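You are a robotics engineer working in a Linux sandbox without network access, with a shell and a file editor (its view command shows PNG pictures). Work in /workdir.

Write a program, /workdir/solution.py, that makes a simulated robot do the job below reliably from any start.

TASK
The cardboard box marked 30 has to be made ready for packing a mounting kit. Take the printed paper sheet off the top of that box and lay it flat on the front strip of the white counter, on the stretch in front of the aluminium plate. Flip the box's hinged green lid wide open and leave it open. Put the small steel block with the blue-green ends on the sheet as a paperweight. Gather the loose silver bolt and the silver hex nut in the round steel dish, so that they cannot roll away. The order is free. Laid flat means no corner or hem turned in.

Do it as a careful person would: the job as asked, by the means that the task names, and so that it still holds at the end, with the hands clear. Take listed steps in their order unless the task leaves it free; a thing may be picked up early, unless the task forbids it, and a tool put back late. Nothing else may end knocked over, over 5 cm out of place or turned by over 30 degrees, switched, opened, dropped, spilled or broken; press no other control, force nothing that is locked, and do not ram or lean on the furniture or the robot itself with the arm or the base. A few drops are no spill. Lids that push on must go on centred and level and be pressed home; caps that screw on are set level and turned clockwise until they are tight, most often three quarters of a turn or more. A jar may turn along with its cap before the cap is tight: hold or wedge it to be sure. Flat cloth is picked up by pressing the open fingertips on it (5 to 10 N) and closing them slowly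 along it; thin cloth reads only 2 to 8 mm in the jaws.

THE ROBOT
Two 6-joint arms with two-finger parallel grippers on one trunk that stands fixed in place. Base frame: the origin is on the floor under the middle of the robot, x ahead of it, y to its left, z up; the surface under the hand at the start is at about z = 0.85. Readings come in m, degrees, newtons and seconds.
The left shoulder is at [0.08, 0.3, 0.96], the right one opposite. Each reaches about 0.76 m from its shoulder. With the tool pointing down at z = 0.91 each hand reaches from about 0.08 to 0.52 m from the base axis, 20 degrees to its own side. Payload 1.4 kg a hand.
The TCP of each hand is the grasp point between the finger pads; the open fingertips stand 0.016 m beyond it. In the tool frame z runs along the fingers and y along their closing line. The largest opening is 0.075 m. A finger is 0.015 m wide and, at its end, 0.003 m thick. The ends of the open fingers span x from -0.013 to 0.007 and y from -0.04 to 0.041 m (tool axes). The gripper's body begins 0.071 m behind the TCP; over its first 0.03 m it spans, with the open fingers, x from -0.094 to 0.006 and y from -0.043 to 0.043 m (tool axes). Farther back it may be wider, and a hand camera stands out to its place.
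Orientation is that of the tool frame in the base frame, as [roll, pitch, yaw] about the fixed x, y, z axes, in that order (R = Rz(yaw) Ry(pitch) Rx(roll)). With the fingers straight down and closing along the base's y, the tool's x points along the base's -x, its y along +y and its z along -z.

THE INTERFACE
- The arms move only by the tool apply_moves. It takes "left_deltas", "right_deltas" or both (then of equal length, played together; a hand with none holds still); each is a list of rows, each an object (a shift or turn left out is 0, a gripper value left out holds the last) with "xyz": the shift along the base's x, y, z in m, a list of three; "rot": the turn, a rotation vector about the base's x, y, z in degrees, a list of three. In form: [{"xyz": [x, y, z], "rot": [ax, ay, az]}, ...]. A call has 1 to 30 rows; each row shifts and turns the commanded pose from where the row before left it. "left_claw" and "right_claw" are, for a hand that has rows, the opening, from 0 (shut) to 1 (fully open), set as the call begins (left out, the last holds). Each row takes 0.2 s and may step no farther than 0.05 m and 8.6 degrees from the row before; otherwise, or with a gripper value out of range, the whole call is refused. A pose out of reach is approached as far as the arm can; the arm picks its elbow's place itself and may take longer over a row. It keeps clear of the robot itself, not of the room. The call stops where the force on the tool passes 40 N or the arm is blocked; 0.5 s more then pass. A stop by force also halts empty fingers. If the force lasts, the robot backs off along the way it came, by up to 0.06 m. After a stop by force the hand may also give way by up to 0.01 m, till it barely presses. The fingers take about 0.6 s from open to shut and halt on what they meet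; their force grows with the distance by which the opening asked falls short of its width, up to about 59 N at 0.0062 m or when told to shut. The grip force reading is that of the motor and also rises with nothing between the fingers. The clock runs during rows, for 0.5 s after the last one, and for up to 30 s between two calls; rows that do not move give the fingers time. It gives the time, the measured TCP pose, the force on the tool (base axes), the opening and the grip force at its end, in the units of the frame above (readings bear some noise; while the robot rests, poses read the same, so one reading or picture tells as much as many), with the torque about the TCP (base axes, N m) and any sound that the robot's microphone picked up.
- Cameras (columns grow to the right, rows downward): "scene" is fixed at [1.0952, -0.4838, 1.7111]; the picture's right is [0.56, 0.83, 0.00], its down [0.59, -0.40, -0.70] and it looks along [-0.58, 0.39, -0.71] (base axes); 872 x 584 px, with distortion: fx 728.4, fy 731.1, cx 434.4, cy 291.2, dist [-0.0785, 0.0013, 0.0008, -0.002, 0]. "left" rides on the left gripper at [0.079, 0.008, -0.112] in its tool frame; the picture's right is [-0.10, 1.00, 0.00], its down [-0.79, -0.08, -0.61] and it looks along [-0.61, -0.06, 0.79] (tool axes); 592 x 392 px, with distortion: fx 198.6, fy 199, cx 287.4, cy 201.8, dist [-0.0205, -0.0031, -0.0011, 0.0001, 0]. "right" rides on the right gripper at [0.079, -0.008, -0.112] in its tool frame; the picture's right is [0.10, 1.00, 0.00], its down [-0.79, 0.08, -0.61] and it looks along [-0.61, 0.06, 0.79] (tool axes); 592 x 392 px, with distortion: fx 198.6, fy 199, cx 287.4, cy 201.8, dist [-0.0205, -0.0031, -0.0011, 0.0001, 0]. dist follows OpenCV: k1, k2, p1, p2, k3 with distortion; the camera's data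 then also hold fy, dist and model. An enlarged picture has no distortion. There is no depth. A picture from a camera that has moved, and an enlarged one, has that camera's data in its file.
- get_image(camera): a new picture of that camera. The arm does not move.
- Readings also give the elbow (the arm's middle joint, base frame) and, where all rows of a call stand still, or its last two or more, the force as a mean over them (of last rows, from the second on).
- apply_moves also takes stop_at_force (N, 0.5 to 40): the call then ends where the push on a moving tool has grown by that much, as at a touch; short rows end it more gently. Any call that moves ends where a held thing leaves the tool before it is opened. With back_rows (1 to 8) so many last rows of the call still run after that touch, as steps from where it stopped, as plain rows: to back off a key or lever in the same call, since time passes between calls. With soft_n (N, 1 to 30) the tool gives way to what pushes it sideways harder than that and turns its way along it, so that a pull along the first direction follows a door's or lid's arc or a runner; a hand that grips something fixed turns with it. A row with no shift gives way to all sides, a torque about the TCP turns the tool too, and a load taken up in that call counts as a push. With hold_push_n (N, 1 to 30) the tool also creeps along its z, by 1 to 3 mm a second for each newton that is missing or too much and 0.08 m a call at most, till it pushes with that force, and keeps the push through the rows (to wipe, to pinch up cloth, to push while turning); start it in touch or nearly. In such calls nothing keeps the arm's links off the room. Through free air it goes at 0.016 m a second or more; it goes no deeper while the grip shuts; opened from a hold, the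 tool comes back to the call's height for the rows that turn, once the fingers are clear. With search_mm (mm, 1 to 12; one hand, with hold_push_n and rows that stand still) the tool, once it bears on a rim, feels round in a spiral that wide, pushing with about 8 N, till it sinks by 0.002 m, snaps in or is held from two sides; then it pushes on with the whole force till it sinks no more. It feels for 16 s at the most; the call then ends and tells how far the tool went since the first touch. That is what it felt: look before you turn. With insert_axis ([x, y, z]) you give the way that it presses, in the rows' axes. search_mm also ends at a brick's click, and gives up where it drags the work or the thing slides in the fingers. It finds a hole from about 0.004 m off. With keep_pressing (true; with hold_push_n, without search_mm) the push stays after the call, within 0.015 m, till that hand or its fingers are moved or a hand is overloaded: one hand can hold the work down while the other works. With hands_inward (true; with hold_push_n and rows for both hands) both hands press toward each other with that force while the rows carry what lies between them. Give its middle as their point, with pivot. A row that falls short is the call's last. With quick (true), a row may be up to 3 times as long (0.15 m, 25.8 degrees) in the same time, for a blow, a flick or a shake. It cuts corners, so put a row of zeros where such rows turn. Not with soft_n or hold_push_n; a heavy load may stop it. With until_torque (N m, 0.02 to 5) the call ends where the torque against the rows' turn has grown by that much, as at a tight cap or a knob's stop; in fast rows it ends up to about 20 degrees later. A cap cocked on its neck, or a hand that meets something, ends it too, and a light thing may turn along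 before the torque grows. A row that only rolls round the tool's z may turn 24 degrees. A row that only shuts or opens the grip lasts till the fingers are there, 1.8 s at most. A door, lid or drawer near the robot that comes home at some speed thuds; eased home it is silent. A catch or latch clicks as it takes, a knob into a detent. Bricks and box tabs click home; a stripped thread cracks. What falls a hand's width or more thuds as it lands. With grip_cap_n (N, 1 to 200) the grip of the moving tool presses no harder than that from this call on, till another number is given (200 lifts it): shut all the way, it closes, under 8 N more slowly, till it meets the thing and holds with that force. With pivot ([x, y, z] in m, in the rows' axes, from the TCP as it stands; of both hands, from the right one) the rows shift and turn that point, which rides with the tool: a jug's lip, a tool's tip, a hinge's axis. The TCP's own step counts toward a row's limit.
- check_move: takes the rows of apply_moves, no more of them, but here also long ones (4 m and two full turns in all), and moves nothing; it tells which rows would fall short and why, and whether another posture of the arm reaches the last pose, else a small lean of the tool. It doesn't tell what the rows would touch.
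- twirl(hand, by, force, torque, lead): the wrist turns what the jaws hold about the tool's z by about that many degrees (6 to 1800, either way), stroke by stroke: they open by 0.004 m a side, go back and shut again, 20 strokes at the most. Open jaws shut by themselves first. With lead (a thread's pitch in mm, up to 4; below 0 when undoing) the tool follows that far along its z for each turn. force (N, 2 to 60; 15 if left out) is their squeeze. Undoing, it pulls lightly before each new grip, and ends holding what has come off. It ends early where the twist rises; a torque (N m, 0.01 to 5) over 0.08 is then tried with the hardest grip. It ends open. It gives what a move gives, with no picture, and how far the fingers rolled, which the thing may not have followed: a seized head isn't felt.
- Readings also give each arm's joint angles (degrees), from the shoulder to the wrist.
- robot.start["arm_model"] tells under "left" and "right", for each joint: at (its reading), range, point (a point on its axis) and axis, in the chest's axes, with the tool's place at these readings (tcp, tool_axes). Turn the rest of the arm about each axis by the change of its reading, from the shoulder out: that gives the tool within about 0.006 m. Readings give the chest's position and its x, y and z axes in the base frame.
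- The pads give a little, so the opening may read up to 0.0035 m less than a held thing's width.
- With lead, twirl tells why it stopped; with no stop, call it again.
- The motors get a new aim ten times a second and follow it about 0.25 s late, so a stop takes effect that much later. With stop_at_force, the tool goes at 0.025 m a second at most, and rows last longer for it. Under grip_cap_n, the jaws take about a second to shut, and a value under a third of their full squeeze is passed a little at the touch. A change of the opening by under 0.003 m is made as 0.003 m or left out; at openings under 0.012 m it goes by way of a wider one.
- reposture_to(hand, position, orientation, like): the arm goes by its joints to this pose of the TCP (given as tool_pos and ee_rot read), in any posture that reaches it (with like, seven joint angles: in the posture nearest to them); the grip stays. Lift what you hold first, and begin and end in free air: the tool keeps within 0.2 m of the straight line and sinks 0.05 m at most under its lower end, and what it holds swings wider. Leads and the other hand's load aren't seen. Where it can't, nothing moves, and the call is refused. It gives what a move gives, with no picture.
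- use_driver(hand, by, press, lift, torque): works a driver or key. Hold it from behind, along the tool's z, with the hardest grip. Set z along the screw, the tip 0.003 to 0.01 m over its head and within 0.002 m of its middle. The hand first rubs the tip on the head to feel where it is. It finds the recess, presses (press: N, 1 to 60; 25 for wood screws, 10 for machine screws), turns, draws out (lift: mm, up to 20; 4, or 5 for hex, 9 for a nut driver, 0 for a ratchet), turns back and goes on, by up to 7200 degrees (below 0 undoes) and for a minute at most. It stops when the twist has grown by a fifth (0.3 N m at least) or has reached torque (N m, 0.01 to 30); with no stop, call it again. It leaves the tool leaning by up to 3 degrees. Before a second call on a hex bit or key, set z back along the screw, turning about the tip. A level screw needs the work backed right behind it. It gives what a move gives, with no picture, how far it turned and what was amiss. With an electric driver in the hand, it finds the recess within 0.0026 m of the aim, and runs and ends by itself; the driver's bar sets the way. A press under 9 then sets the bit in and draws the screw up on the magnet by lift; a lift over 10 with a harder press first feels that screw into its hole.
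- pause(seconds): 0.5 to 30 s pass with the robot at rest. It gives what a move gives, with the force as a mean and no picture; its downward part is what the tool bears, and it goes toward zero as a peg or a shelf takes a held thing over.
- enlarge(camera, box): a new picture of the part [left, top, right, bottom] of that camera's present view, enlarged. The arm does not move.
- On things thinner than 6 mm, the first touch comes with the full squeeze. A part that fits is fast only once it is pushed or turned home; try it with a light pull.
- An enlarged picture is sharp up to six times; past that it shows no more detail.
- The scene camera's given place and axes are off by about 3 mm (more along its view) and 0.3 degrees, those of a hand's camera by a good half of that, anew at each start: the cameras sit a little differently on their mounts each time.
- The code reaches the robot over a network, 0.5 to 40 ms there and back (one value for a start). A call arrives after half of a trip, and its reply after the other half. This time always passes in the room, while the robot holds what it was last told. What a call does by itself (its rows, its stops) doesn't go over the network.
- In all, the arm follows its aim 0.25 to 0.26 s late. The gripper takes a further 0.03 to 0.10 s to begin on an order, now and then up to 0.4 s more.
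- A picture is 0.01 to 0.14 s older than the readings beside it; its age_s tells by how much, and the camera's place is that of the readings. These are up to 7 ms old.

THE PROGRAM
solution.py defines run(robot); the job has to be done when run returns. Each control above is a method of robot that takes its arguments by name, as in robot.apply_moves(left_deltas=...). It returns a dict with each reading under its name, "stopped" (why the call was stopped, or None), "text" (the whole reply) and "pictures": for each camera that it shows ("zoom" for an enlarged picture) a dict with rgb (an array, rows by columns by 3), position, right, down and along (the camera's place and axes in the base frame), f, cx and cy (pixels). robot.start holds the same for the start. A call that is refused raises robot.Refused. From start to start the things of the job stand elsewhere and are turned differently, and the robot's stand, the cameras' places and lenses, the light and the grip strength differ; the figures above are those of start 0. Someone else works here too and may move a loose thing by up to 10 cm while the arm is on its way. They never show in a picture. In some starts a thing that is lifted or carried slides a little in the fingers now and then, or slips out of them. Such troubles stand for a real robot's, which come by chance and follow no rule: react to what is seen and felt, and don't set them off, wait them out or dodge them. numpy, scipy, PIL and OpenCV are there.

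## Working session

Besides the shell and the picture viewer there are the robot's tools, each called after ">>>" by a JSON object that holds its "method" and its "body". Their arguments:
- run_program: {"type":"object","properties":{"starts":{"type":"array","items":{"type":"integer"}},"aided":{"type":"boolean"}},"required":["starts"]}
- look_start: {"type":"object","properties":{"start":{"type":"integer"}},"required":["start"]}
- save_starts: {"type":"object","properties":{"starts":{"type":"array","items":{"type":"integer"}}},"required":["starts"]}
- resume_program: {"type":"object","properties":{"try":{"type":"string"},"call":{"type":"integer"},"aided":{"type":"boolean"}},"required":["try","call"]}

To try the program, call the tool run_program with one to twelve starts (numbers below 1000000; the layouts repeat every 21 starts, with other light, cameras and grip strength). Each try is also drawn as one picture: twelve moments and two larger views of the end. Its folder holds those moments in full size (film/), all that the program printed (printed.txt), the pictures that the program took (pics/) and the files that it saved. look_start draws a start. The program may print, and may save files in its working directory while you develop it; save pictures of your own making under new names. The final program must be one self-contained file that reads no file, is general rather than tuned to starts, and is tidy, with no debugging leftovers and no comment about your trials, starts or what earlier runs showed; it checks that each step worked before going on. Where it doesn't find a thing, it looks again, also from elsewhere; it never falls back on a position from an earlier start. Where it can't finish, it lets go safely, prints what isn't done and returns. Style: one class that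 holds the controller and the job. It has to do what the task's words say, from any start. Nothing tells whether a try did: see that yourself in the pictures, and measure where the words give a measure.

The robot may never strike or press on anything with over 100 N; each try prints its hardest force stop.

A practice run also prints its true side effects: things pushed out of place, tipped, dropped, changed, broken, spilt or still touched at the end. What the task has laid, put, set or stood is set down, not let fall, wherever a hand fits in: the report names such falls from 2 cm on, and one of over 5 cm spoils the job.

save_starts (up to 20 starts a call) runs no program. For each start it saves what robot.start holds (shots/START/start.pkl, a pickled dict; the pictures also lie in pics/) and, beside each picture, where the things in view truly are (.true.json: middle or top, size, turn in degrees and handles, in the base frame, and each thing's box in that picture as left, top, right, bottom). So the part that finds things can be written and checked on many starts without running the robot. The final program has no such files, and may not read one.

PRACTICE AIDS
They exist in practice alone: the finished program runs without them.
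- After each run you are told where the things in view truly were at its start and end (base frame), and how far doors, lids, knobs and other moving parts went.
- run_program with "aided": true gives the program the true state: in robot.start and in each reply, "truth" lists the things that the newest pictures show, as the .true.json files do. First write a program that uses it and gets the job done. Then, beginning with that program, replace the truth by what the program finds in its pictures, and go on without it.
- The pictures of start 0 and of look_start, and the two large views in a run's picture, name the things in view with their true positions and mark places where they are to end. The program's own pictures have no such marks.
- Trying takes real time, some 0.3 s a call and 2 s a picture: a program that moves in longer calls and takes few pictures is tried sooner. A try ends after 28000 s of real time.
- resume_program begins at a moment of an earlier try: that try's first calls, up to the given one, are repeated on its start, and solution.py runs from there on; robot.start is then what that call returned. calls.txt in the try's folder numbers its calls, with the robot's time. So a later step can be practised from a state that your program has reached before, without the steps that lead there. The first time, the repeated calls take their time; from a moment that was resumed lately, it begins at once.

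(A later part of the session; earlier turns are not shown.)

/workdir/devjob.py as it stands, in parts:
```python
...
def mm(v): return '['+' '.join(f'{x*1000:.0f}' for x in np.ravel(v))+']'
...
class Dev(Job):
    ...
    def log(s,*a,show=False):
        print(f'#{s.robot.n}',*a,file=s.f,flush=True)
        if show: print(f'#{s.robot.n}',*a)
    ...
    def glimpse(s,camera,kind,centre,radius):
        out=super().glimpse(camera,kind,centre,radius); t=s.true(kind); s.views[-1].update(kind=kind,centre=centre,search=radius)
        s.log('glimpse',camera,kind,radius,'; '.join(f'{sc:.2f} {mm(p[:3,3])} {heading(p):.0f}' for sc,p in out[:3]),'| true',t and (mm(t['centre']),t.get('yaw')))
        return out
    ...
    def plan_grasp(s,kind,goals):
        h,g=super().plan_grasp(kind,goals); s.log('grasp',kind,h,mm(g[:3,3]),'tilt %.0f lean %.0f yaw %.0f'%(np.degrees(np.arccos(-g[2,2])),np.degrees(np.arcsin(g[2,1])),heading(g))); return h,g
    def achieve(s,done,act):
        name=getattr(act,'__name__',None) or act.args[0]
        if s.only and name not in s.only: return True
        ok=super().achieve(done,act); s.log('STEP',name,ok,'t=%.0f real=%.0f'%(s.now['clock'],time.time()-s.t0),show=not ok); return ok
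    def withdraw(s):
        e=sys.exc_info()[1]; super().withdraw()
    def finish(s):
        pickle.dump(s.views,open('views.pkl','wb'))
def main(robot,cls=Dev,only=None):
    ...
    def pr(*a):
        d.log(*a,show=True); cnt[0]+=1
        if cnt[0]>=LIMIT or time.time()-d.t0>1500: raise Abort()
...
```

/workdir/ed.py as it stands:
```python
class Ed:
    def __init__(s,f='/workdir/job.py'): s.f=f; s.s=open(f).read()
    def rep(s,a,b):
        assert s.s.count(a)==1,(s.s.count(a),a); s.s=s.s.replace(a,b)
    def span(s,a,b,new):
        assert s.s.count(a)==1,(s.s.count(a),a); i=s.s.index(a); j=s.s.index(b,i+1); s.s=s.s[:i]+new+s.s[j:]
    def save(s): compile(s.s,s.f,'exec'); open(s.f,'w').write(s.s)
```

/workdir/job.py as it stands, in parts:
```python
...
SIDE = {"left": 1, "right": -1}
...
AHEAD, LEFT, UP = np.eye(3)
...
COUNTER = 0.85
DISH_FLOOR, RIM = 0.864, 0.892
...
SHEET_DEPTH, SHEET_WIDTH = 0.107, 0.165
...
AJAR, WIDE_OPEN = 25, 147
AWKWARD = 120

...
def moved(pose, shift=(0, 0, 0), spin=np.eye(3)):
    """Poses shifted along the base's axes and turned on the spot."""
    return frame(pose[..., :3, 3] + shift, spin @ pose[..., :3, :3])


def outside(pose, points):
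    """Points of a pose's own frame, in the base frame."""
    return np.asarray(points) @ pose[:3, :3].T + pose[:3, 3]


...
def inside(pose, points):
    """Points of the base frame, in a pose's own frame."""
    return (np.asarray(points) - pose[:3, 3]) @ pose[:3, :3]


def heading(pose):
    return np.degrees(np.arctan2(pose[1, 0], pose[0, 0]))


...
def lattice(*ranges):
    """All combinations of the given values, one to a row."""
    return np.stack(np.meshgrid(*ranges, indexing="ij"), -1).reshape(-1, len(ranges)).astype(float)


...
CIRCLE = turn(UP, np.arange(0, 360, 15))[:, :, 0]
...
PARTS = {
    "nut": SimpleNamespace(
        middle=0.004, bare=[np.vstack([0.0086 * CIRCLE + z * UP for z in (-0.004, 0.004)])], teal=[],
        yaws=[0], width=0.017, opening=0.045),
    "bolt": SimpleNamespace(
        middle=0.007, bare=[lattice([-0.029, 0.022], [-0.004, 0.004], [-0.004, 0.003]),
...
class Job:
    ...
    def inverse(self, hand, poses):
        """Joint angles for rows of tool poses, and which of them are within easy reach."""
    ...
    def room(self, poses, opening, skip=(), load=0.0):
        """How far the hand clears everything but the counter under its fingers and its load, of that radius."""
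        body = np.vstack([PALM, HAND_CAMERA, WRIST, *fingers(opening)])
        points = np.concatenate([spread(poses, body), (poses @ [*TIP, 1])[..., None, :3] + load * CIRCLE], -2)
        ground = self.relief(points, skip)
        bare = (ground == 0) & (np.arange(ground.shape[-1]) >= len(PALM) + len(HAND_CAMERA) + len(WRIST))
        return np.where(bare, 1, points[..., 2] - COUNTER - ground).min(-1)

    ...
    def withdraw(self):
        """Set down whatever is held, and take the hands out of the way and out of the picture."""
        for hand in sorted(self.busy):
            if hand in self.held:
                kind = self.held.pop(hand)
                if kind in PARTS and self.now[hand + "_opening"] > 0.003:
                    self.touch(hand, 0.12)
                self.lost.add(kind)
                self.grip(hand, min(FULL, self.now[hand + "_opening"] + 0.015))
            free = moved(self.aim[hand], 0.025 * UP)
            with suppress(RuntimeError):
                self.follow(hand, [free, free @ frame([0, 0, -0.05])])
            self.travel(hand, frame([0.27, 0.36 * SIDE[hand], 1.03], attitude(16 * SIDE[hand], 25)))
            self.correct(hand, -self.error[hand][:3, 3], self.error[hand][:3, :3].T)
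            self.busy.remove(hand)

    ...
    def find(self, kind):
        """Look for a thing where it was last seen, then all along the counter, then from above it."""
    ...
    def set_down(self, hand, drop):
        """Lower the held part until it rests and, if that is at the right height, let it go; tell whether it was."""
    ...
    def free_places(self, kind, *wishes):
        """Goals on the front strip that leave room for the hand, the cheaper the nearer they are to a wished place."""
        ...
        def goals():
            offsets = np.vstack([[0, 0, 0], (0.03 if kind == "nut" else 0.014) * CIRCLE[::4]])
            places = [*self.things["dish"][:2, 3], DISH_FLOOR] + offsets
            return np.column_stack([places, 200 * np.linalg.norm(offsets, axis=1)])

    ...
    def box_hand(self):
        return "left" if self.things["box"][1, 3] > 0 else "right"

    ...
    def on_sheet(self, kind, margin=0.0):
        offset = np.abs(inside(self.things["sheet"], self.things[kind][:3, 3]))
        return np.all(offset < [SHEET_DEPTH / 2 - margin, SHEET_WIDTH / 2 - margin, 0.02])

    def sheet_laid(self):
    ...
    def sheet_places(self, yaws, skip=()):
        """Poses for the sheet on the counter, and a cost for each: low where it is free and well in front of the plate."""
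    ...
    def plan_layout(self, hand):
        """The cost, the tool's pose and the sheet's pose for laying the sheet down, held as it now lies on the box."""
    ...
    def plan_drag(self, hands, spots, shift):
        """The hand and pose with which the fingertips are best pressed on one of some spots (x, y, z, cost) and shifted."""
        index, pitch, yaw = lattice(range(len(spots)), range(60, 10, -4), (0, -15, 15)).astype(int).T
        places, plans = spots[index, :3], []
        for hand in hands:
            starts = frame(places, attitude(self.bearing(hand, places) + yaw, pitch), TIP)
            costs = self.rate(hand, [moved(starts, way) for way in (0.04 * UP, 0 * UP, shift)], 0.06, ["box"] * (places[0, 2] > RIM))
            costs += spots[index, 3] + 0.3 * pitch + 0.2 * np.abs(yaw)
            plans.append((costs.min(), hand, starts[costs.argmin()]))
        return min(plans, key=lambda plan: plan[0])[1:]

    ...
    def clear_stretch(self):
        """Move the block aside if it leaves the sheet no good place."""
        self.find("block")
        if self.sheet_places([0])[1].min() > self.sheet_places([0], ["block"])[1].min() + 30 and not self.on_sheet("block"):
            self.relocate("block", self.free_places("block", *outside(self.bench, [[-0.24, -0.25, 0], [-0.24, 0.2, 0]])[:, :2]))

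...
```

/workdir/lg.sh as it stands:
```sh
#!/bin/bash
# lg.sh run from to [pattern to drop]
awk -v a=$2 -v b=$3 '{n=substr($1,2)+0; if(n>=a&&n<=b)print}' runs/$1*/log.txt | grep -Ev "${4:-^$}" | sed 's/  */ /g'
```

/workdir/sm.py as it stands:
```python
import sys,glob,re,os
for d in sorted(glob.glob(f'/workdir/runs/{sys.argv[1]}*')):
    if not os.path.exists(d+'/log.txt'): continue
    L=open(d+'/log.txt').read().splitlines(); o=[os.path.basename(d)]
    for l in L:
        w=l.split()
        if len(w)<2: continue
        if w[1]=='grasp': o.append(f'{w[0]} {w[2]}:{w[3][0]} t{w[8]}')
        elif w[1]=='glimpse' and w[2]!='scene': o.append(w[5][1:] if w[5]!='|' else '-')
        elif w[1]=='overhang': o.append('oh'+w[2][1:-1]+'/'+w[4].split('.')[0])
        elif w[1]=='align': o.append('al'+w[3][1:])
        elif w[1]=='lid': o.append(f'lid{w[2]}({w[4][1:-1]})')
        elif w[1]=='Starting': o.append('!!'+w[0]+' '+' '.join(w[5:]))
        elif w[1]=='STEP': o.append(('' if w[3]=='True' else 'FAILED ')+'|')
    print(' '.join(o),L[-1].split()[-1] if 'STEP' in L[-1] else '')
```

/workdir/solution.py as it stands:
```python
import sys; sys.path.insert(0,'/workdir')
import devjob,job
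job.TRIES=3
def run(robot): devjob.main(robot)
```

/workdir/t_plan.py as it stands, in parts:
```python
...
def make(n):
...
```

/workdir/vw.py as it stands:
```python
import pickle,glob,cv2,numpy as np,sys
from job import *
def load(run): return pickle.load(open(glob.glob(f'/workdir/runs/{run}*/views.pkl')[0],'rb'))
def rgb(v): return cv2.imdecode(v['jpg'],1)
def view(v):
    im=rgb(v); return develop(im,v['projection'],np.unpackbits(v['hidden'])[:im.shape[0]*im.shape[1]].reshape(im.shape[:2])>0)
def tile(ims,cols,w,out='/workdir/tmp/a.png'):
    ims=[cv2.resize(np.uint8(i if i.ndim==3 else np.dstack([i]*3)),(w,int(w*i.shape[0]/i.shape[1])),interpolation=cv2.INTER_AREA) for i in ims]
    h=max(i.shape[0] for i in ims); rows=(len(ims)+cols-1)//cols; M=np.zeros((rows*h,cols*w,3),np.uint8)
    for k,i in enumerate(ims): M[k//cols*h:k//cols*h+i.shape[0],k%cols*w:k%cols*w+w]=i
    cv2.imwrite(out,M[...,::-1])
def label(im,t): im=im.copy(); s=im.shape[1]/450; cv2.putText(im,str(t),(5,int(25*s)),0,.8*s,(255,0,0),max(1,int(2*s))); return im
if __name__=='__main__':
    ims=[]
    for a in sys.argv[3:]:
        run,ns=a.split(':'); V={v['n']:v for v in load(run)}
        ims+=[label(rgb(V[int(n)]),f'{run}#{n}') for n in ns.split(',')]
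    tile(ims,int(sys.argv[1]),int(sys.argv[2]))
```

```bash
cd /workdir && cat > tmp/e3.py <<'E'
from ed import Ed
e=Ed()
e.rep('''        offset = np.abs(inside(self.things["sheet"], self.things[kind][:3, 3]))
        return np.all(offset < [SHEET_DEPTH / 2 - margin, SHEET_WIDTH / 2 - margin, 0.02])
''','''        limits = [SHEET_DEPTH / 2 - margin, SHEET_WIDTH / 2 - margin, 0.02]
        return kind in self.things and np.all(np.abs(inside(self.things["sheet"], self.things[kind][:3, 3])) < limits)
''')
e.rep('''        self.find("block")
        if self.sheet_places([0])''','''        with suppress(RuntimeError):
            self.find("block")
        self.withdraw()
        if self.sheet_places([0])''')
e.save()
e=Ed('/workdir/devjob.py')
e.rep('''h,g=super().plan_grasp(kind,goals); s.log('grasp',kind,h,mm(g[:3,3]),'tilt %.0f lean %.0f yaw %.0f'%(np.degrees(np.arccos(-g[2,2])),np.degrees(np.arcsin(g[2,1])),heading(g))); return h,g''',
'''c,h,g=super().plan_grasp(kind,goals)
        if c<np.inf: s.log('grasp',kind,h,mm(g[:3,3]),'tilt %.0f lean %.0f yaw %.0f cost %.0f'%(np.degrees(np.arccos(-g[2,2])),np.degrees(np.arcsin(g[2,1])),heading(g),c))
        return c,h,g''')
e.rep('def achieve(s,done,act):','def achieve(s,done,act,tries):')
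e.rep('super().achieve(done,act)','super().achieve(done,act,tries)')
e.rep("d.log(*a,show=True); cnt[0]+=1","d.log(*a,show=True); cnt[0]+=a[0].startswith('Starting')")
e.rep('LIMIT=4','LIMIT=7')
e.rep('''    def finish(s):''','''    def set_down(s,hand,drop):
        kind=s.held[hand]; ok=super().set_down(hand,drop)
        if ok and kind!='block': s.glimpse(hand,kind,s.things[kind][:3,3],0.04)
        return ok
    def finish(s):''')
e.save()
E
PYTHONPATH=. python3 tmp/e3.py; sed -i '/job.TRIES/d' solution.py
cat > t_plan2.py <<'E'
from t_plan import *
rng=np.random.default_rng(1)
def dishgoals(j,k):
    offsets = np.vstack([[0, 0, 0], (0.03 if k == "nut" else 0.014) * CIRCLE[::4]])
    return np.column_stack([[*j.things["dish"][:2, 3], DISH_FLOOR] + offsets, 200 * np.linalg.norm(offsets, axis=1)])
def desc(j,k,goals):
    c,h,g=j.plan_grasp(k,goals); o=f' | {k}{mm(j.things[k][:2,3])} '
    if c<np.inf: o+=f'{c:.0f}{h[0]} t{np.degrees(np.arccos(-g[2,2])):.0f} l{np.degrees(np.arcsin(g[2,1])):.0f} r{1000*min(.099,j.room(g,PARTS[k].opening,[k])):.0f}'
    else: o+='INF'
    if c>60:
        c2,h,g=j.plan_grasp(k,j.free_places(k,[0.4,np.clip(goals[0,1],-.08,.08)])); o+=f' relay {c2:.0f}'
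    return o
for n in (0,3,4,5,6,7,8,9,10,11,12,14,15,16,18,19):
    j=make(n); out=f'{n} box{mm(j.bench[:2,3])}'
    for k in ('bolt','nut'):
        if k in j.things: out+=desc(j,k,dishgoals(j,k)); del j.things[k]
    out+=' | clear %.0f'%(j.sheet_places([0])[1].min()-j.sheet_places([0],['block'])[1].min())
    h=j.box_hand(); c,l,sh=j.plan_layout(h); out+=f' lay {c:.0f} p{np.degrees(np.arccos(-l[2,2])):.0f} {mm(sh[:2,3]-j.bench[:2,3])}'
    box=moved(j.bench,[.008,0,0]); j.things['box']=box; x, y = lattice((0, -0.006), (0, 0.02 * SIDE[h])).T
    _,st=j.plan_drag([h],np.column_stack([outside(box, np.column_stack([x, y, 0 * x])),150*np.hypot(x,y)]),-0.036*AHEAD)
    out+=f' drag p{np.degrees(np.arccos(-st[2,2])):.0f} yaw{heading(st)%360-180:.0f} q{j.inverse(h,np.array([moved(st,.045*UP)]))[0][0,2]:.0f}'
    if 'block' in j.things: out+=desc(j,'block',np.array([[*sh[:2,3],COUNTER+.005,0]]))
    print(out,flush=True)
E
time python3 t_plan2.py
```

```text
Traceback (most recent call last):
  File "/workdir/t_plan2.py", line 20, in <module>
    _,st=j.plan_drag([h],np.column_stack([outside(box, np.column_stack([x, y, 0 * x])),150*np.hypot(x,y)]),-0.036*AHEAD)
         ~~~~~~~~~~~^^^^^^^^^^^^^^^^^^^^^^^^^^^^^^^^^^^^^^^^^^^^^^^^^^^^^^^^^^^^^^^^^^^^^^^^^^^^^^^^^^^^^^^^^^^^^^^^^^^^
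  File "/workdir/job.py", line 834, in plan_drag
    costs = self.rate(hand, [moved(starts, way) for way in (0.04 * UP, 0 * UP, shift)], 0.06, ["box"] * (places[0, 2] > RIM))
                                                                                              ~~~~~~~~^~~~~~~~~~~~~~~~~~~~~~
TypeError: can't multiply sequence by non-int of type 'numpy.bool'

real	0m1.715s
user	0m1.688s
sys	0m0.140s
```

```bash
cd /workdir && cat > tmp/e3.py <<'E'
from ed import Ed
e=Ed()
e.rep('''        places, plans = spots[index, :3], []
''','''        places, skip, plans = spots[index, :3], ["box"] if spots[0, 2] > RIM else [], []
''')
e.rep('''0.06, ["box"] * (places[0, 2] > RIM))''','''0.06, skip)''')
e.save()
E
PYTHONPATH=. python3 tmp/e3.py; time python3 t_plan2.py
```

```text
0 box[645 45] | bolt[521 -231] 17r t15 l0 r68 | nut[509 24] 28l t25 l0 r66 | clear 0 lay 2 p63 [-220 -20] drag p52 yaw-23 q50 | block[428 288] 5l t0 l0 r87
3 box[645 45] | bolt[521 -194] 16r t10 l-10 r82 | nut[536 37] 38r t35 l0 r42 | clear 0 lay 1 p63 [-220 -30] drag p52 yaw-23 q50 | block[378 216] 12l t10 l0 r86
4 box[695 145] | bolt[582 -58] 35r t35 l0 r42 | nut[437 114] 23l t10 l0 r86 | clear 0 lay 1 p63 [-220 -20] drag p56 yaw-14 q52 | block[560 416] 33l t30 l0 r54
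5 box[695 195] | bolt[551 -58] 39r t30 l0 r54 | nut[416 101] 28r t25 l0 r66 | clear 0 lay 2 p63 [-210 -30] drag p52 yaw-9 q50 | block[386 466] 8l t5 l0 r87
6 box[645 45] | bolt[513 -278] 11r t10 l0 r81 | nut[539 -147] 21r t20 l0 r35 | clear 0 lay 11 p63 [-190 10] drag p52 yaw-23 q50 | block[467 219] 5l t0 l0 r87
7 box[645 45] | bolt[507 -149] 15r t15 l0 r46 | nut[531 -82] 25r t25 l0 r24 | clear 0 lay 1 p63 [-220 -30] drag p52 yaw-23 q50 | block[402 396] 5l t0 l0 r87
8 box[695 -105] | bolt[585 -433] 37r t35 l0 r42 | nut[494 -178] 4r t0 l0 r87 | clear 0 lay 1 p63 [-220 -30] drag p60 yaw17 q55 | block[520 132] 58l t40 l0 r30
9 box[695 -105] | bolt[472 -295] 5r t0 l0 r87 | nut[513 -231] 5r t0 l0 r87 | clear 0 lay 1 p63 [-220 -30] drag p56 yaw17 q48 | block[376 193] 40l t40 l0 r30
10 box[695 145] | bolt[590 -51] 47r t30 l-30 r18 | nut[497 126] 20l t20 l0 r77 | clear 0 lay 1 p63 [-220 -20] drag p56 yaw-14 q51 | block[531 505] 44l t25 l0 r66
11 box[695 145] | bolt[502 -62] 17r t10 l10 r34 | nut[431 33] 20r t20 l0 r77 | clear 0 lay 1 p63 [-220 -30] drag p56 yaw-14 q52 | block[481 452] 12l t10 l0 r86
12 box[695 95] | bolt[442 -114] 6r t5 l0 r65 | nut[507 60] 35r t35 l0 r42 | clear 0 lay 1 p63 [-220 -30] drag p60 yaw-18 q54 | block[572 362] 44l t25 l0 r66
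14 box[645 45] | bolt[481 -162] 8r t5 l0 r59 | nut[449 -91] 4r t0 l0 r87 | clear 0 lay 1 p63 [-220 -30] drag p52 yaw-23 q50 | block[490 172] 6l t0 l0 r87
15 box[645 45] | bolt[421 -118] 0r t0 l0 r87 | nut[493 9] 27r t25 l0 r66 | clear 0 lay 1 p63 [-220 -30] drag p52 yaw-23 q50 | block[502 347] 6l t0 l0 r87
16 box[695 95] | bolt[572 -17] 48r t30 l30 r65 | nut[462 57] 29r t25 l0 r66 | clear 0 lay 1 p63 [-220 -30] drag p60 yaw-18 q54 | block[404 205] 17l t15 l0 r84
18 box[695 95] | bolt[576 -224] 25r t25 l0 r66 | nut[511 -35] 25r t25 l0 r63 | clear 0 lay 1 p63 [-220 -30] drag p60 yaw-18 q54 | block[404 212] 15l t15 l0 r84
19 box[645 45] | bolt[492 -275] 7r t5 l0 r75 | nut[448 -31] 6r t0 l0 r55 | clear 0 lay 1 p63 [-220 -20] drag p52 yaw-23 q50 | block[419 254] 6l t0 l0 r87
real	0m23.194s
user	0m22.611s
sys	0m0.558s
```

```bash
cd /workdir && sed -i 's/range(60, 10, -4)/range(64, 10, -4)/; s/^AWKWARD = 120/AWKWARD = 70/' job.py && python3 -c "import devjob"
```

```text
(no output)
```

>>> {"method": "run_program", "body": {"starts": [8,16,10,12], "aided": true}}

```text
start 8: the program ran to its end; ended at 350 s after 225 calls; force stops 0; side effects: none; picture: runs/029_start8/film.png
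truly, at the start (base frame, m): printed paper sheet middle [0.695, -0.105, 0.918], its own corners [[0.641, -0.022, 0.918], [0.642, -0.187, 0.92], [0.749, -0.187, 0.918], [0.748, -0.022, 0.919]], 100% lying open; counter front strip top [0.455, -0.08, 0.85], turned -90.0 degrees; white cardboard box lid middle [0.691, -0.105, 0.916], turned to -0.0 degrees (shut 0.0, open 165.0); small sample block middle [0.52, 0.132, 0.859], turned -116.0 degrees; bolt middle [0.585, -0.433, 0.859], turned 29.0 degrees; parts dish top [0.42, -0.46, 0.864], turned 45.0 degrees; nut middle [0.494, -0.178, 0.854], turned -44.0 degrees; steel parts dish middle [0.42, -0.46, 0.871], turned 45.0 degrees; dark laptop menu key middle [0.712, 0.316, 0.868], slid to -0.0 (shut 0.0, open 0.002); dark laptop alt key middle [0.713, 0.298, 0.868], slid to -0.0 (shut 0.0, open 0.002); dark laptop fn key middle [0.712, 0.334, 0.868], slid to -0.0 (shut 0.0, open 0.002); dark laptop ctrl key middle [0.711, 0.354, 0.868], slid to -0.0 (shut 0.0, open 0.002); dark laptop network plug middle [0.705, 0.394, 0.86], turned 2.0 degrees; dark laptop space key middle [0.715, 0.238, 0.868], slid to -0.0 (shut 0.0, open 0.002); dark laptop Z key middle [0.731, 0.317, 0.868], slid to -0.0 (shut 0.0, open 0.002); dark laptop X key middle [0.732, 0.299, 0.868], slid to -0.0 (shut 0.0, open 0.002)
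truly, at the end (base frame, m): printed paper sheet middle [0.472, -0.138, 0.851], its own corners [[0.418, -0.056, 0.855], [0.419, -0.22, 0.857], [0.526, -0.22, 0.85], [0.525, -0.055, 0.851]], 100% lying open; counter front strip top [0.455, -0.08, 0.85], turned -90.0 degrees; white cardboard box lid middle [0.809, -0.104, 0.959], turned to 137.6 degrees (shut 0.0, open 165.0); small sample block middle [0.52, 0.132, 0.859], turned -116.0 degrees; bolt middle [0.424, -0.46, 0.873], turned 21.0 degrees; parts dish top [0.42, -0.46, 0.864], turned 45.0 degrees; nut middle [0.404, -0.439, 0.868], turned -67.0 degrees; suction tool middle [0.72, -0.342, 1.026], turned 87.0 degrees; touch probe tool middle [0.795, -0.348, 1.032], turned 87.0 degrees; large guide block middle [0.711, -0.103, 0.876], turned -88.0 degrees; white cardboard box middle [0.711, -0.103, 0.886], turned -90.0 degrees; brass round connector middle [0.849, -0.195, 0.863], turned 1.0 degrees; silver round connector middle [0.868, -0.196, 0.863], turned -5.0 degrees; short adapter tool middle [0.952, -0.34, 1.049], turned 87.0 degrees; dark laptop right key middle [0.721, 0.088, 0.868], slid to -0.0 (shut 0.0, open 0.002); dark laptop end key middle [0.74, 0.089, 0.868], slid to -0.0 (shut 0.0, open 0.002)
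truly, parts that move: white cardboard box lid turns from 0 (shut) to 165 (open) degrees: -0 at the start, -0 to 137.6 on the way, 137.6 at the end; dark laptop menu key slides from 0 (shut) to 2 (open) mm: -0 at the start, -0 to -0 on the way, -0 at the end; dark laptop alt key slides from 0 (shut) to 2 (open) mm: -0 at the start, -0 to -0 on the way, -0 at the end; dark laptop fn key slides from 0 (shut) to 2 (open) mm: -0 at the start, -0 to -0 on the way, -0 at the end; dark laptop ctrl key slides from 0 (shut) to 2 (open) mm: -0 at the start, -0 to -0 on the way, -0 at the end; dark laptop space key slides from 0 (shut) to 2 (open) mm: -0 at the start, -0 to -0 on the way, -0 at the end; dark laptop Z key slides from 0 (shut) to 2 (open) mm: -0 at the start, -0 to -0 on the way, -0 at the end; dark laptop X key slides from 0 (shut) to 2 (open) mm: -0 at the start, -0 to -0 on the way, -0 at the end
#167 Starting a step afresh: the sheet does not slide.
#215 Starting a step afresh: the right hand was stopped (out of reach).
#217 Starting a step afresh: the right hand was stopped (out of reach).
#219 Starting a step afresh: the right hand was stopped (out of reach).
#221 Starting a step afresh: the right hand was stopped (out of reach).
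#223 Starting a step afresh: the right hand was stopped (out of reach).
#223 STEP open_lid False t=349 real=823
#225 Starting a step afresh: the right hand was stopped (out of reach).
dev abort

start 16: the program ran to its end; ended at 578 s after 360 calls; force stops 0; side effects: none; picture: runs/029_start16/film.png
truly, at the start (base frame, m): printed paper sheet middle [0.695, 0.095, 0.918], its own corners [[0.641, 0.178, 0.918], [0.642, 0.013, 0.92], [0.749, 0.013, 0.918], [0.748, 0.178, 0.919]], 100% lying open; counter front strip top [0.455, 0.12, 0.85], turned -90.0 degrees; white cardboard box lid middle [0.691, 0.095, 0.916], turned to -0.0 degrees (shut 0.0, open 165.0); small sample block middle [0.404, 0.205, 0.859], turned 131.0 degrees; bolt middle [0.572, -0.017, 0.859], turned -56.0 degrees; parts dish top [0.458, -0.279, 0.864], turned 105.0 degrees; nut middle [0.462, 0.057, 0.854], turned 0.0 degrees; steel parts dish middle [0.458, -0.279, 0.871], turned 105.0 degrees; dark laptop down key middle [0.72, 0.306, 0.868], slid to -0.0 (shut 0.0, open 0.002); dark laptop up key middle [0.72, 0.324, 0.868], slid to -0.0 (shut 0.0, open 0.002); dark laptop right key middle [0.721, 0.288, 0.868], slid to -0.0 (shut 0.0, open 0.002); dark laptop left key middle [0.719, 0.342, 0.868], slid to -0.0 (shut 0.0, open 0.002); dark laptop ctrl key middle [0.718, 0.36, 0.868], slid to -0.0 (shut 0.0, open 0.002); dark laptop alt key middle [0.718, 0.377, 0.868], slid to -0.0 (shut 0.0, open 0.002); dark laptop shift key middle [0.738, 0.322, 0.868], slid to -0.0 (shut 0.0, open 0.002); dark laptop end key middle [0.74, 0.289, 0.868], slid to -0.0 (shut 0.0, open 0.002)
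truly, at the end (base frame, m): printed paper sheet middle [0.469, 0.066, 0.85], its own corners [[0.417, 0.149, 0.85], [0.415, -0.015, 0.853], [0.522, -0.017, 0.85], [0.524, 0.148, 0.851]], 100% lying open; counter front strip top [0.455, 0.12, 0.85], turned -90.0 degrees; white cardboard box lid middle [0.812, 0.097, 0.936], turned to 163.6 degrees (shut 0.0, open 165.0); small sample block middle [0.469, 0.064, 0.86], turned 118.0 degrees; bolt middle [0.479, -0.273, 0.873], turned -80.0 degrees; parts dish top [0.458, -0.279, 0.864], turned 106.0 degrees; nut middle [0.431, -0.277, 0.868], turned 2.0 degrees; steel parts dish middle [0.458, -0.279, 0.871], turned 106.0 degrees; demo flyer middle [0.435, -0.68, 0.85], its own corners [[0.35, -0.777, 0.85], [0.498, -0.792, 0.85], [0.52, -0.583, 0.85], [0.372, -0.568, 0.85]], 100% lying open; grey laptop network plug middle [0.645, -0.477, 0.862], turned 1.0 degrees
truly, parts that move: white cardboard box lid turns from 0 (shut) to 165 (open) degrees: -0 at the start, -0 to 163.6 on the way, 163.6 at the end; dark laptop down key slides from 0 (shut) to 2 (open) mm: -0 at the start, -0 to -0 on the way, -0 at the end; dark laptop up key slides from 0 (shut) to 2 (open) mm: -0 at the start, -0 to -0 on the way, -0 at the end; dark laptop right key slides from 0 (shut) to 2 (open) mm: -0 at the start, -0 to -0 on the way, -0 at the end; dark laptop left key slides from 0 (shut) to 2 (open) mm: -0 at the start, -0 to -0 on the way, -0 at the end; dark laptop ctrl key slides from 0 (shut) to 2 (open) mm: -0 at the start, -0 to -0 on the way, -0 at the end; dark laptop alt key slides from 0 (shut) to 2 (open) mm: -0 at the start, -0 to -0 on the way, -0 at the end; dark laptop shift key slides from 0 (shut) to 2 (open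) mm: -0 at the start, -0 to -0 on the way, -0 at the end
#163 Starting a step afresh: the sheet does not slide.
#241 Starting a step afresh: the sheet does not slide.
#360 The job is done.

start 10: the program ran to its end; ended at 632 s after 421 calls; force stops 0; side effects: none; picture: runs/029_start10/film.png
truly, at the start (base frame, m): printed paper sheet middle [0.695, 0.145, 0.918], its own corners [[0.641, 0.228, 0.918], [0.642, 0.063, 0.92], [0.749, 0.063, 0.918], [0.748, 0.228, 0.919]], 100% lying open; counter front strip top [0.455, 0.17, 0.85], turned -90.0 degrees; white cardboard box lid middle [0.691, 0.145, 0.916], turned to -0.0 degrees (shut 0.0, open 165.0); small sample block middle [0.531, 0.505, 0.859], turned -89.0 degrees; bolt middle [0.59, -0.051, 0.859], turned -47.0 degrees; parts dish top [0.407, -0.05, 0.864], turned -70.0 degrees; nut middle [0.497, 0.126, 0.854], turned -106.0 degrees; steel parts dish middle [0.407, -0.05, 0.871], turned -70.0 degrees; grey laptop network plug middle [0.645, -0.427, 0.862], turned 1.0 degrees; grey laptop ctrl key middle [0.672, -0.462, 0.873], slid to -0.0 (shut 0.0, open 0.002); dark laptop right key middle [0.721, 0.338, 0.868], slid to -0.0 (shut 0.0, open 0.002); dark laptop down key middle [0.72, 0.356, 0.868], slid to -0.0 (shut 0.0, open 0.002); grey laptop fn key middle [0.672, -0.482, 0.873], slid to -0.0 (shut 0.0, open 0.002); dark laptop up key middle [0.72, 0.374, 0.868], slid to -0.0 (shut 0.0, open 0.002); demo flyer middle [0.435, -0.63, 0.85], its own corners [[0.35, -0.727, 0.85], [0.498, -0.742, 0.85], [0.52, -0.533, 0.85], [0.372, -0.518, 0.85]], 100% lying open; dark laptop left key middle [0.719, 0.392, 0.868], slid to -0.0 (shut 0.0, open 0.002)
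truly, at the end (base frame, m): printed paper sheet middle [0.475, 0.125, 0.851], its own corners [[0.425, 0.209, 0.85], [0.42, 0.044, 0.857], [0.526, 0.04, 0.85], [0.531, 0.205, 0.851]], 100% lying open; counter front strip top [0.455, 0.17, 0.85], turned -90.0 degrees; white cardboard box lid middle [0.81, 0.146, 0.958], turned to 139.3 degrees (shut 0.0, open 165.0); small sample block middle [0.481, 0.125, 0.86], turned -134.0 degrees; bolt middle [0.443, -0.021, 0.873], turned -53.0 degrees; parts dish top [0.407, -0.049, 0.864], turned -71.0 degrees; nut middle [0.403, -0.054, 0.868], turned -131.0 degrees; grey laptop network plug middle [0.645, -0.427, 0.862], turned 1.0 degrees; grey laptop ctrl key middle [0.672, -0.462, 0.873], slid to -0.0 (shut 0.0, open 0.002); grey laptop shift key middle [0.69, -0.471, 0.873], slid to -0.0 (shut 0.0, open 0.002); grey laptop fn key middle [0.672, -0.482, 0.873], slid to -0.0 (shut 0.0, open 0.002); grey laptop caps key middle [0.708, -0.466, 0.873], slid to -0.0 (shut 0.0, open 0.002); grey laptop tab key middle [0.726, -0.464, 0.873], slid to -0.0 (shut 0.0, open 0.002); grey laptop menu key middle [0.673, -0.5, 0.873], slid to -0.0 (shut 0.0, open 0.002); grey laptop Z key middle [0.69, -0.5, 0.873], slid to -0.0 (shut 0.0, open 0.002); grey laptop grave key middle [0.743, -0.459, 0.873], slid to -0.0 (shut 0.0, open 0.002)
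truly, parts that move: white cardboard box lid turns from 0 (shut) to 165 (open) degrees: -0 at the start, -0 to 139.3 on the way, 139.3 at the end; grey laptop ctrl key slides from 0 (shut) to 2 (open) mm: -0 at the start, -0 to -0 on the way, -0 at the end; dark laptop right key slides from 0 (shut) to 2 (open) mm: -0 at the start, -0 to -0 on the way, -0 at the end; dark laptop down key slides from 0 (shut) to 2 (open) mm: -0 at the start, -0 to -0 on the way, -0 at the end; grey laptop fn key slides from 0 (shut) to 2 (open) mm: -0 at the start, -0 to -0 on the way, -0 at the end; dark laptop up key slides from 0 (shut) to 2 (open) mm: -0 at the start, -0 to -0 on the way, -0 at the end; dark laptop left key slides from 0 (shut) to 2 (open) mm: -0 at the start, -0 to -0 on the way, -0 at the end; grey laptop shift key slides from 0 (shut) to 2 (open) mm: -0 at the start, -0 to -0 on the way, -0 at the end
#39 Starting a step afresh: the right hand was stopped (stopped in row 9 (right hand): the held thing left the tool; the commanded pose is now the measured one).
#65 Starting a step afresh: the bolt is not between the fingers.
#92 Starting a step afresh: the dish is not where it was.
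#121 Starting a step afresh: the bolt is not where it was.
#130 STEP bolt False t=155 real=320
#246 Starting a step afresh: the sheet does not slide.
#253 Starting a step afresh: the sheet is not where it was.
#421 Starting a step afresh: the bolt is not where it was.
dev abort

start 12: the program ran to its end; ended at 337 s after 239 calls; force stops 0; side effects: parts dish tipped; parts dish on the floor; parts dish was pushed out of place; parts dish was dropped, not set down; picture: runs/029_start12/film.png
truly, at the start (base frame, m): printed paper sheet middle [0.695, 0.095, 0.918], its own corners [[0.641, 0.178, 0.918], [0.642, 0.013, 0.92], [0.749, 0.013, 0.918], [0.748, 0.178, 0.919]], 100% lying open; counter front strip top [0.455, 0.12, 0.85], turned -90.0 degrees; white cardboard box lid middle [0.691, 0.095, 0.916], turned to -0.0 degrees (shut 0.0, open 165.0); small sample block middle [0.572, 0.362, 0.859], turned 79.0 degrees; bolt middle [0.442, -0.114, 0.859], turned -129.0 degrees; parts dish top [0.419, -0.28, 0.864], turned -35.0 degrees; nut middle [0.507, 0.06, 0.854], turned -102.0 degrees; steel parts dish middle [0.419, -0.28, 0.871], turned -35.0 degrees; dark laptop down key middle [0.72, 0.306, 0.868], slid to -0.0 (shut 0.0, open 0.002); dark laptop up key middle [0.72, 0.324, 0.868], slid to -0.0 (shut 0.0, open 0.002); dark laptop right key middle [0.721, 0.288, 0.868], slid to -0.0 (shut 0.0, open 0.002); dark laptop left key middle [0.719, 0.342, 0.868], slid to -0.0 (shut 0.0, open 0.002); dark laptop ctrl key middle [0.718, 0.36, 0.868], slid to -0.0 (shut 0.0, open 0.002); dark laptop alt key middle [0.718, 0.377, 0.868], slid to -0.0 (shut 0.0, open 0.002); dark laptop shift key middle [0.738, 0.322, 0.868],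 slid to -0.0 (shut 0.0, open 0.002); dark laptop end key middle [0.74, 0.289, 0.868], slid to -0.0 (shut 0.0, open 0.002)
truly, at the end (base frame, m): printed paper sheet middle [0.695, 0.095, 0.918], its own corners [[0.641, 0.178, 0.918], [0.642, 0.013, 0.92], [0.749, 0.013, 0.918], [0.748, 0.178, 0.919]], 100% lying open; counter front strip top [0.455, 0.12, 0.85], turned -90.0 degrees; white cardboard box lid middle [0.691, 0.095, 0.916], turned to -0.0 degrees (shut 0.0, open 165.0); small sample block middle [0.572, 0.362, 0.859], turned 79.0 degrees; bolt middle [0.422, -0.353, 0.859], turned -176.0 degrees; parts dish top [0.249, -0.385, 0.028], turned -96.0 degrees; nut middle [0.507, 0.06, 0.854], turned -102.0 degrees; dark laptop network plug middle [0.705, 0.594, 0.86], turned 2.0 degrees; dark laptop ctrl key middle [0.711, 0.554, 0.868], slid to -0.0 (shut 0.0, open 0.002); dark laptop fn key middle [0.712, 0.534, 0.868], slid to -0.0 (shut 0.0, open 0.002); dark laptop menu key middle [0.712, 0.516, 0.868], slid to -0.0 (shut 0.0, open 0.002); dark laptop alt key middle [0.713, 0.498, 0.868], slid to -0.0 (shut 0.0, open 0.002); dark laptop shift key middle [0.73, 0.546, 0.868], slid to -0.0 (shut 0.0, open 0.002); dark laptop Z key middle [0.731, 0.517, 0.868], slid to -0.0 (shut 0.0, open 0.002); tester power switch middle [0.621, 0.83, 0.898], turned to 12.0 degrees (shut -12.0, open 12.0); dark laptop X key middle [0.732, 0.499, 0.868], slid to -0.0 (shut 0.0, open 0.002)
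truly, parts that move: white cardboard box lid turns from 0 (shut) to 165 (open) degrees: -0 at the start, -0 to -0 on the way, -0 at the end; dark laptop down key slides from 0 (shut) to 2 (open) mm: -0 at the start, -0 to -0 on the way, -0 at the end; dark laptop up key slides from 0 (shut) to 2 (open) mm: -0 at the start, -0 to -0 on the way, -0 at the end; dark laptop right key slides from 0 (shut) to 2 (open) mm: -0 at the start, -0 to -0 on the way, -0 at the end; dark laptop left key slides from 0 (shut) to 2 (open) mm: -0 at the start, -0 to -0 on the way, -0 at the end; dark laptop ctrl key slides from 0 (shut) to 2 (open) mm: -0 at the start, -0 to -0 on the way, -0 at the end; dark laptop alt key slides from 0 (shut) to 2 (open) mm: -0 at the start, -0 to -0 on the way, -0 at the end; dark laptop shift key slides from 0 (shut) to 2 (open) mm: -0 at the start, -0 to -0 on the way, -0 at the end
#33 Starting a step afresh: the dish is not where it was.
#88 Starting a step afresh: the dish is nowhere to be seen.
#118 Starting a step afresh: the dish is nowhere to be seen.
#148 Starting a step afresh: the dish is nowhere to be seen.
#178 Starting a step afresh: the dish is nowhere to be seen.
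#178 STEP bolt False t=243 real=485
#209 Starting a step afresh: the dish is nowhere to be seen.
#239 Starting a step afresh: the dish is nowhere to be seen.
dev abort
```

```bash
cd /workdir && python3 sm.py 029 | cut -c1-900; ./lg.sh 029_start12 14 42 "touch" | cut -c1-150; python3 vw.py 3 500 029_start12:33,37
```

```text
029_start10 #13 bolt:r t31 .82 .76 .75 !!#39 the right hand was stopped (stopped in row 9 (right hand): the held thing left the tool; the commanded pose is now the measured one). #50 bolt:r t30 .90 .86 !!#65 the bolt is not between the fingers. #74 bolt:l t40 .68 .45 .40 !!#92 the dish is not where it was. #118 bolt:r t31 #118 bolt:r t20 - !!#121 the bolt is not where it was. FAILED | #136 nut:l t20 .88 .94 .58 .57 .91 | al.82 oh-3/-1 oh-10/5 oh-1/12 oh12/3 oh0/-1 !!#246 the sheet does not slide. al.49 !!#253 the sheet is not where it was. al.70 oh-3/3 oh6/1 oh15/-6 oh28/-4 oh30/-5 al.71 | al.81 lid0(-0.0) al.79 al.76 lid45(41.6) al.76 lid150(139.3) | #366 block:l t25 .82 .80 | #418 bolt:r t20 #418 bolt:r t10 - !!#421 the bolt is not where it was. 
029_start12 #13 bolt:r t5 .89 .85 .53 .45 .40 !!#33 the dish is not where it was. .28 .30 .28 .26 .21 .26 .26 .23 .23 .21 .18 !!#88 the dish is nowhere to be seen. .28 .30 .28 .27 .23 .27 .25 .26 .25 .20 .19 !!#118 the dish is nowhere to be seen. .29 .31 .26 .27 .22 .27 .26 .25 .23 .21 .19 !!#148 the dish is nowhere to be seen. .28 .30 .26 .27 .23 .28 .26 .25 .21 .22 .18 !!#178 the dish is nowhere to be seen. FAILED | .28 .31 .27 .26 .22 .21 .26 .26 .22 .21 .18 !!#209 the dish is nowhere to be seen. .28 .30 .25 .27 .22 .27 .27 .24 .22 .20 .19 !!#239 the dish is nowhere to be seen. 
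029_start16 #14 bolt:r t30 .73 .83 .57 .64 | #50 nut:r t25 .74 .89 .96 .53 .70 | al.79 oh-3/0 oh0/0 oh7/-7 oh12/-5 oh16/-6 !!#163 the sheet does not slide. al.63 oh19/-2 oh18/-6 oh17/-5 oh22/-8 oh25/-6 !!#241 the sheet does not slide. al.65 oh28/-9 oh28/-14 oh36/-1 al.66 | al.80 lid0(-0.0) al.77 al.78 lid48(46.2) al.78 lid165(163.6) | #325 block:l t10 .85 .78 | | | | | | 
029_start8 #14 bolt:r t35 .68 .86 .87 .56 .56 .62 | #60 nut:r t10 .84 .96 .50 .49 .57 | al.82 oh-2/-0 oh14/-0 oh8/-3 oh23/3 oh16/-3 !!#167 the sheet does not slide. al.41 oh29/-0 al.49 | al.80 lid0(-0.0) al.66 al.71 lid48(44.3) !!#215 the right hand was stopped (out of reach). !!#217 the right hand was stopped (out of reach). !!#219 the right hand was stopped (out of reach). !!#221 the right hand was stopped (out of reach). !!#223 the right hand was stopped (out of reach). FAILED | !!#225 the right hand was stopped (out of reach). 
#14 travel r aim [438 -110 936] at 438.1 -111.2 939.0 rot [ 0. -0.1 -0.3] op 40.2 F [-6 -3 -3]
#15 straddle r aim [438 -110 903] at 439.2 -110.5 910.5 rot [ 0.3 -0.6 -0.3] op 40.2 F [0 0 2]
#16 glimpse right bolt 0.04 0.89 [438 -125 850] 50 | true ('[442 -114 859]', -129.0)
#17 straddle r aim [438 -126 874] at 438.1 -125.2 874.8 rot [-0.2 -0.1 -0.2] op 40.2 F [-1 -1 1]
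#24 glimpse right bolt 0.03 0.85 [441 -123 850] 50 | true ('[442 -114 859]', -129.0)
#25 pick r aim [438 -126 848] at 435.2 -121.3 865.8 rot [ 0.9 -0.3 -0.3] op 20.7 F [2 2 9]
#26 grip r aim [438 -126 848] at 436.0 -120.7 865.9 rot [ 1.1 -0.3 -0.3] op 8.6 F [-3 1 7]
#27 pick r aim [438 -126 888] at 435.2 -123.3 885.0 rot [ 0.5 0.9 -0.2] op 8.6 F [ 2 1 -1]
#28 travel r aim [412 -274 924] at 419.6 -267.8 921.2 rot [ 1.2 -0.9 0.2] op 8.2 F [6 1 0]
#29 glimpse right dish 0.13 0.53 [395 -323 892] 0 | true ('[401 -316 871]', -41.0)
#30 travel r aim [394 -323 924] at 401.9 -317.1 921.5 rot [ 1.3 -1. 0.4] op 8.2 F [5 1 1]
#31 glimpse right dish 0.13 0.45 [363 -363 892] 0 | true ('[372 -359 871]', -54.0)
#32 travel r aim [362 -364 924] at 369.6 -359.7 922.4 rot [ 0.8 -1.2 0.2] op 8.2 F [5 1 0]
#33 glimpse right dish 0.13 0.40 [324 -395 892] 0 | true ('[332 -394 871]', -66.0)
#33 Starting a step afresh: the dish is not where it was.Traceback (most recent call last):
  File "/workdir/vw.py", line 17, in <module>
    ims+=[label(rgb(V[int(n)]),f'{run}#{n}') for n in ns.split(',')]
                    ~^^^^^^^^
KeyError: 37
```

```bash
cd /workdir && awk '/align/{f=1} f' runs/029_start16/log.txt | head -30 | sed 's/  */ /g; s/ op [0-9.]*//' | cut -c1-130; grep -m1 -B3 "align" runs/029_start16/log.txt | cut -c1-50
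```

```text
#93 align left 0.79 dz [3] [ 0.1 -0.3 -0. ] box [697 96] 0.9 | true ('[696 95]', 0.0) -0.0
#94 overhang [-3] yaw 0.8 ('[695 95 918]', 1.0) [696 95 886]
#95 travel l aim [679 100 971] at 676.3 98.9 975.9 rot [ 0.2 -0.7 -0.1] F [-4 1 0]
#96 drag l aim [679 100 946] at 677.9 99.0 955.7 rot [ 0. -1.1 -0.1] F [ 6 -3 2]
#97 touch l aim [677 101 942] at 675.9 99.6 946.0 rot [ 0.2 -0.5 -0.1] F [ 3 -1 2]
#98 touch l aim [676 101 938] at 674.6 100.2 939.5 rot [ 0.3 -0.3 -0.1] F [ 3 -1 1]
#99 touch l aim [674 102 934] at 675.5 99.6 935.9 rot [-0. -0.9 -0.1] F [ 9 -3 0]
#100 touch l aim [672 102 930] at 676.3 98.9 935.2 rot [-0.4 -1.6 -0.3] F [ 8 -2 2]
#101 touch l aim [671 103 926] at 676.2 98.6 934.7 rot [-0.7 -2.2 -0.2] F [ 6 -2 1]
#102 drag l aim [659 106 905] at 673.2 98.6 932.8 rot [-2.2 -5.6 -0.3] F [ 6 -3 8]
#103 drag l aim [632 106 905] at 648.6 102.4 932.3 rot [-1.8 -5.6 -0.1] F [ 4 -1 2]
#104 drag l aim [622 103 905] at 639.6 101.0 931.9 rot [-1.4 -5.6 0.1] F [ 6 -1 5]
#105 drag l aim [618 101 905] at 635.7 100.3 931.9 rot [-1.2 -5.6 0.6] F [ 8 -1 4]
#106 drag l aim [636 100 937] at 635.1 101.1 940.6 rot [ 0.2 -0.7 0.1] F [-7 2 -2]
#107 drag l aim [636 100 982] at 635.5 101.3 969.6 rot [0.8 0.8 0.2] F [-2 1 -3]
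#108 travel l aim [587 96 979] at 589.0 95.5 974.0 rot [-0.4 0.3 0.3] F [ 5 -2 1]
#109 overhang [0] yaw 0.8 ('[691 90 918]', 1.0) [696 95 886]
#110 travel l aim [679 95 971] at 678.2 93.9 974.7 rot [ 0.2 -0.6 -0.2] F [-6 2 0]
#111 drag l aim [679 95 946] at 679.4 93.9 955.9 rot [ 0.1 -0.9 -0.1] F [ 1 -2 2]
#112 touch l aim [677 95 942] at 677.4 94.2 945.5 rot [ 0.3 -0.4 -0.1] F [ 8 -2 2]
#113 touch l aim [676 96 938] at 675.4 95.3 935.8 rot [ 0.4 0. -0.2] F [-4 2 -1]
#114 touch l aim [674 96 934] at 676.6 94.4 935.6 rot [ 0. -0.9 -0.2] F [ 8 -2 1]
#115 touch l aim [673 97 930] at 677.3 94.1 935.0 rot [-0.3 -1.7 -0.2] F [ 7 -3 2]
#116 drag l aim [658 101 905] at 672.0 94.4 932.7 rot [-2.1 -5.3 -0.2] F [ 5 -2 0]
#117 drag l aim [633 101 905] at 648.1 96.3 932.5 rot [-2.2 -5.5 -0.3] F [ 5 -2 8]
#118 drag l aim [625 99 905] at 640.9 94.8 932.3 rot [-2.1 -5.5 -0.4] F [ 7 -2 5]
#119 drag l aim [622 99 905] at 638.1 94.8 931.9 rot [-1.8 -5.6 -0.3] F [ 6 -2 1]
#120 drag l aim [638 95 937] at 636.9 95.9 941.1 rot [ 0. -0.7 -0.3] F [-6 3 0]
#121 drag l aim [638 95 982] at 637.2 96.0 971.6 rot [ 0.5 0.6 -0.3] F [ 6 -1 -1]
#122 travel l aim [587 96 979] at 588.8 95.2 972.4 rot [-0.5 0.4 0.2] F [ 5 -3 0]
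#90 glimpse scene block 0.19  | true ('[404 205 85
#91 glimpse scene block 0.015 0.74 [401 206 850] 1
#92   travel l aim [584 98 979] at 580.6 99.2 980.
#93 align left 0.79 dz [3] [ 0.1 -0.3 -0. ] box [6
```

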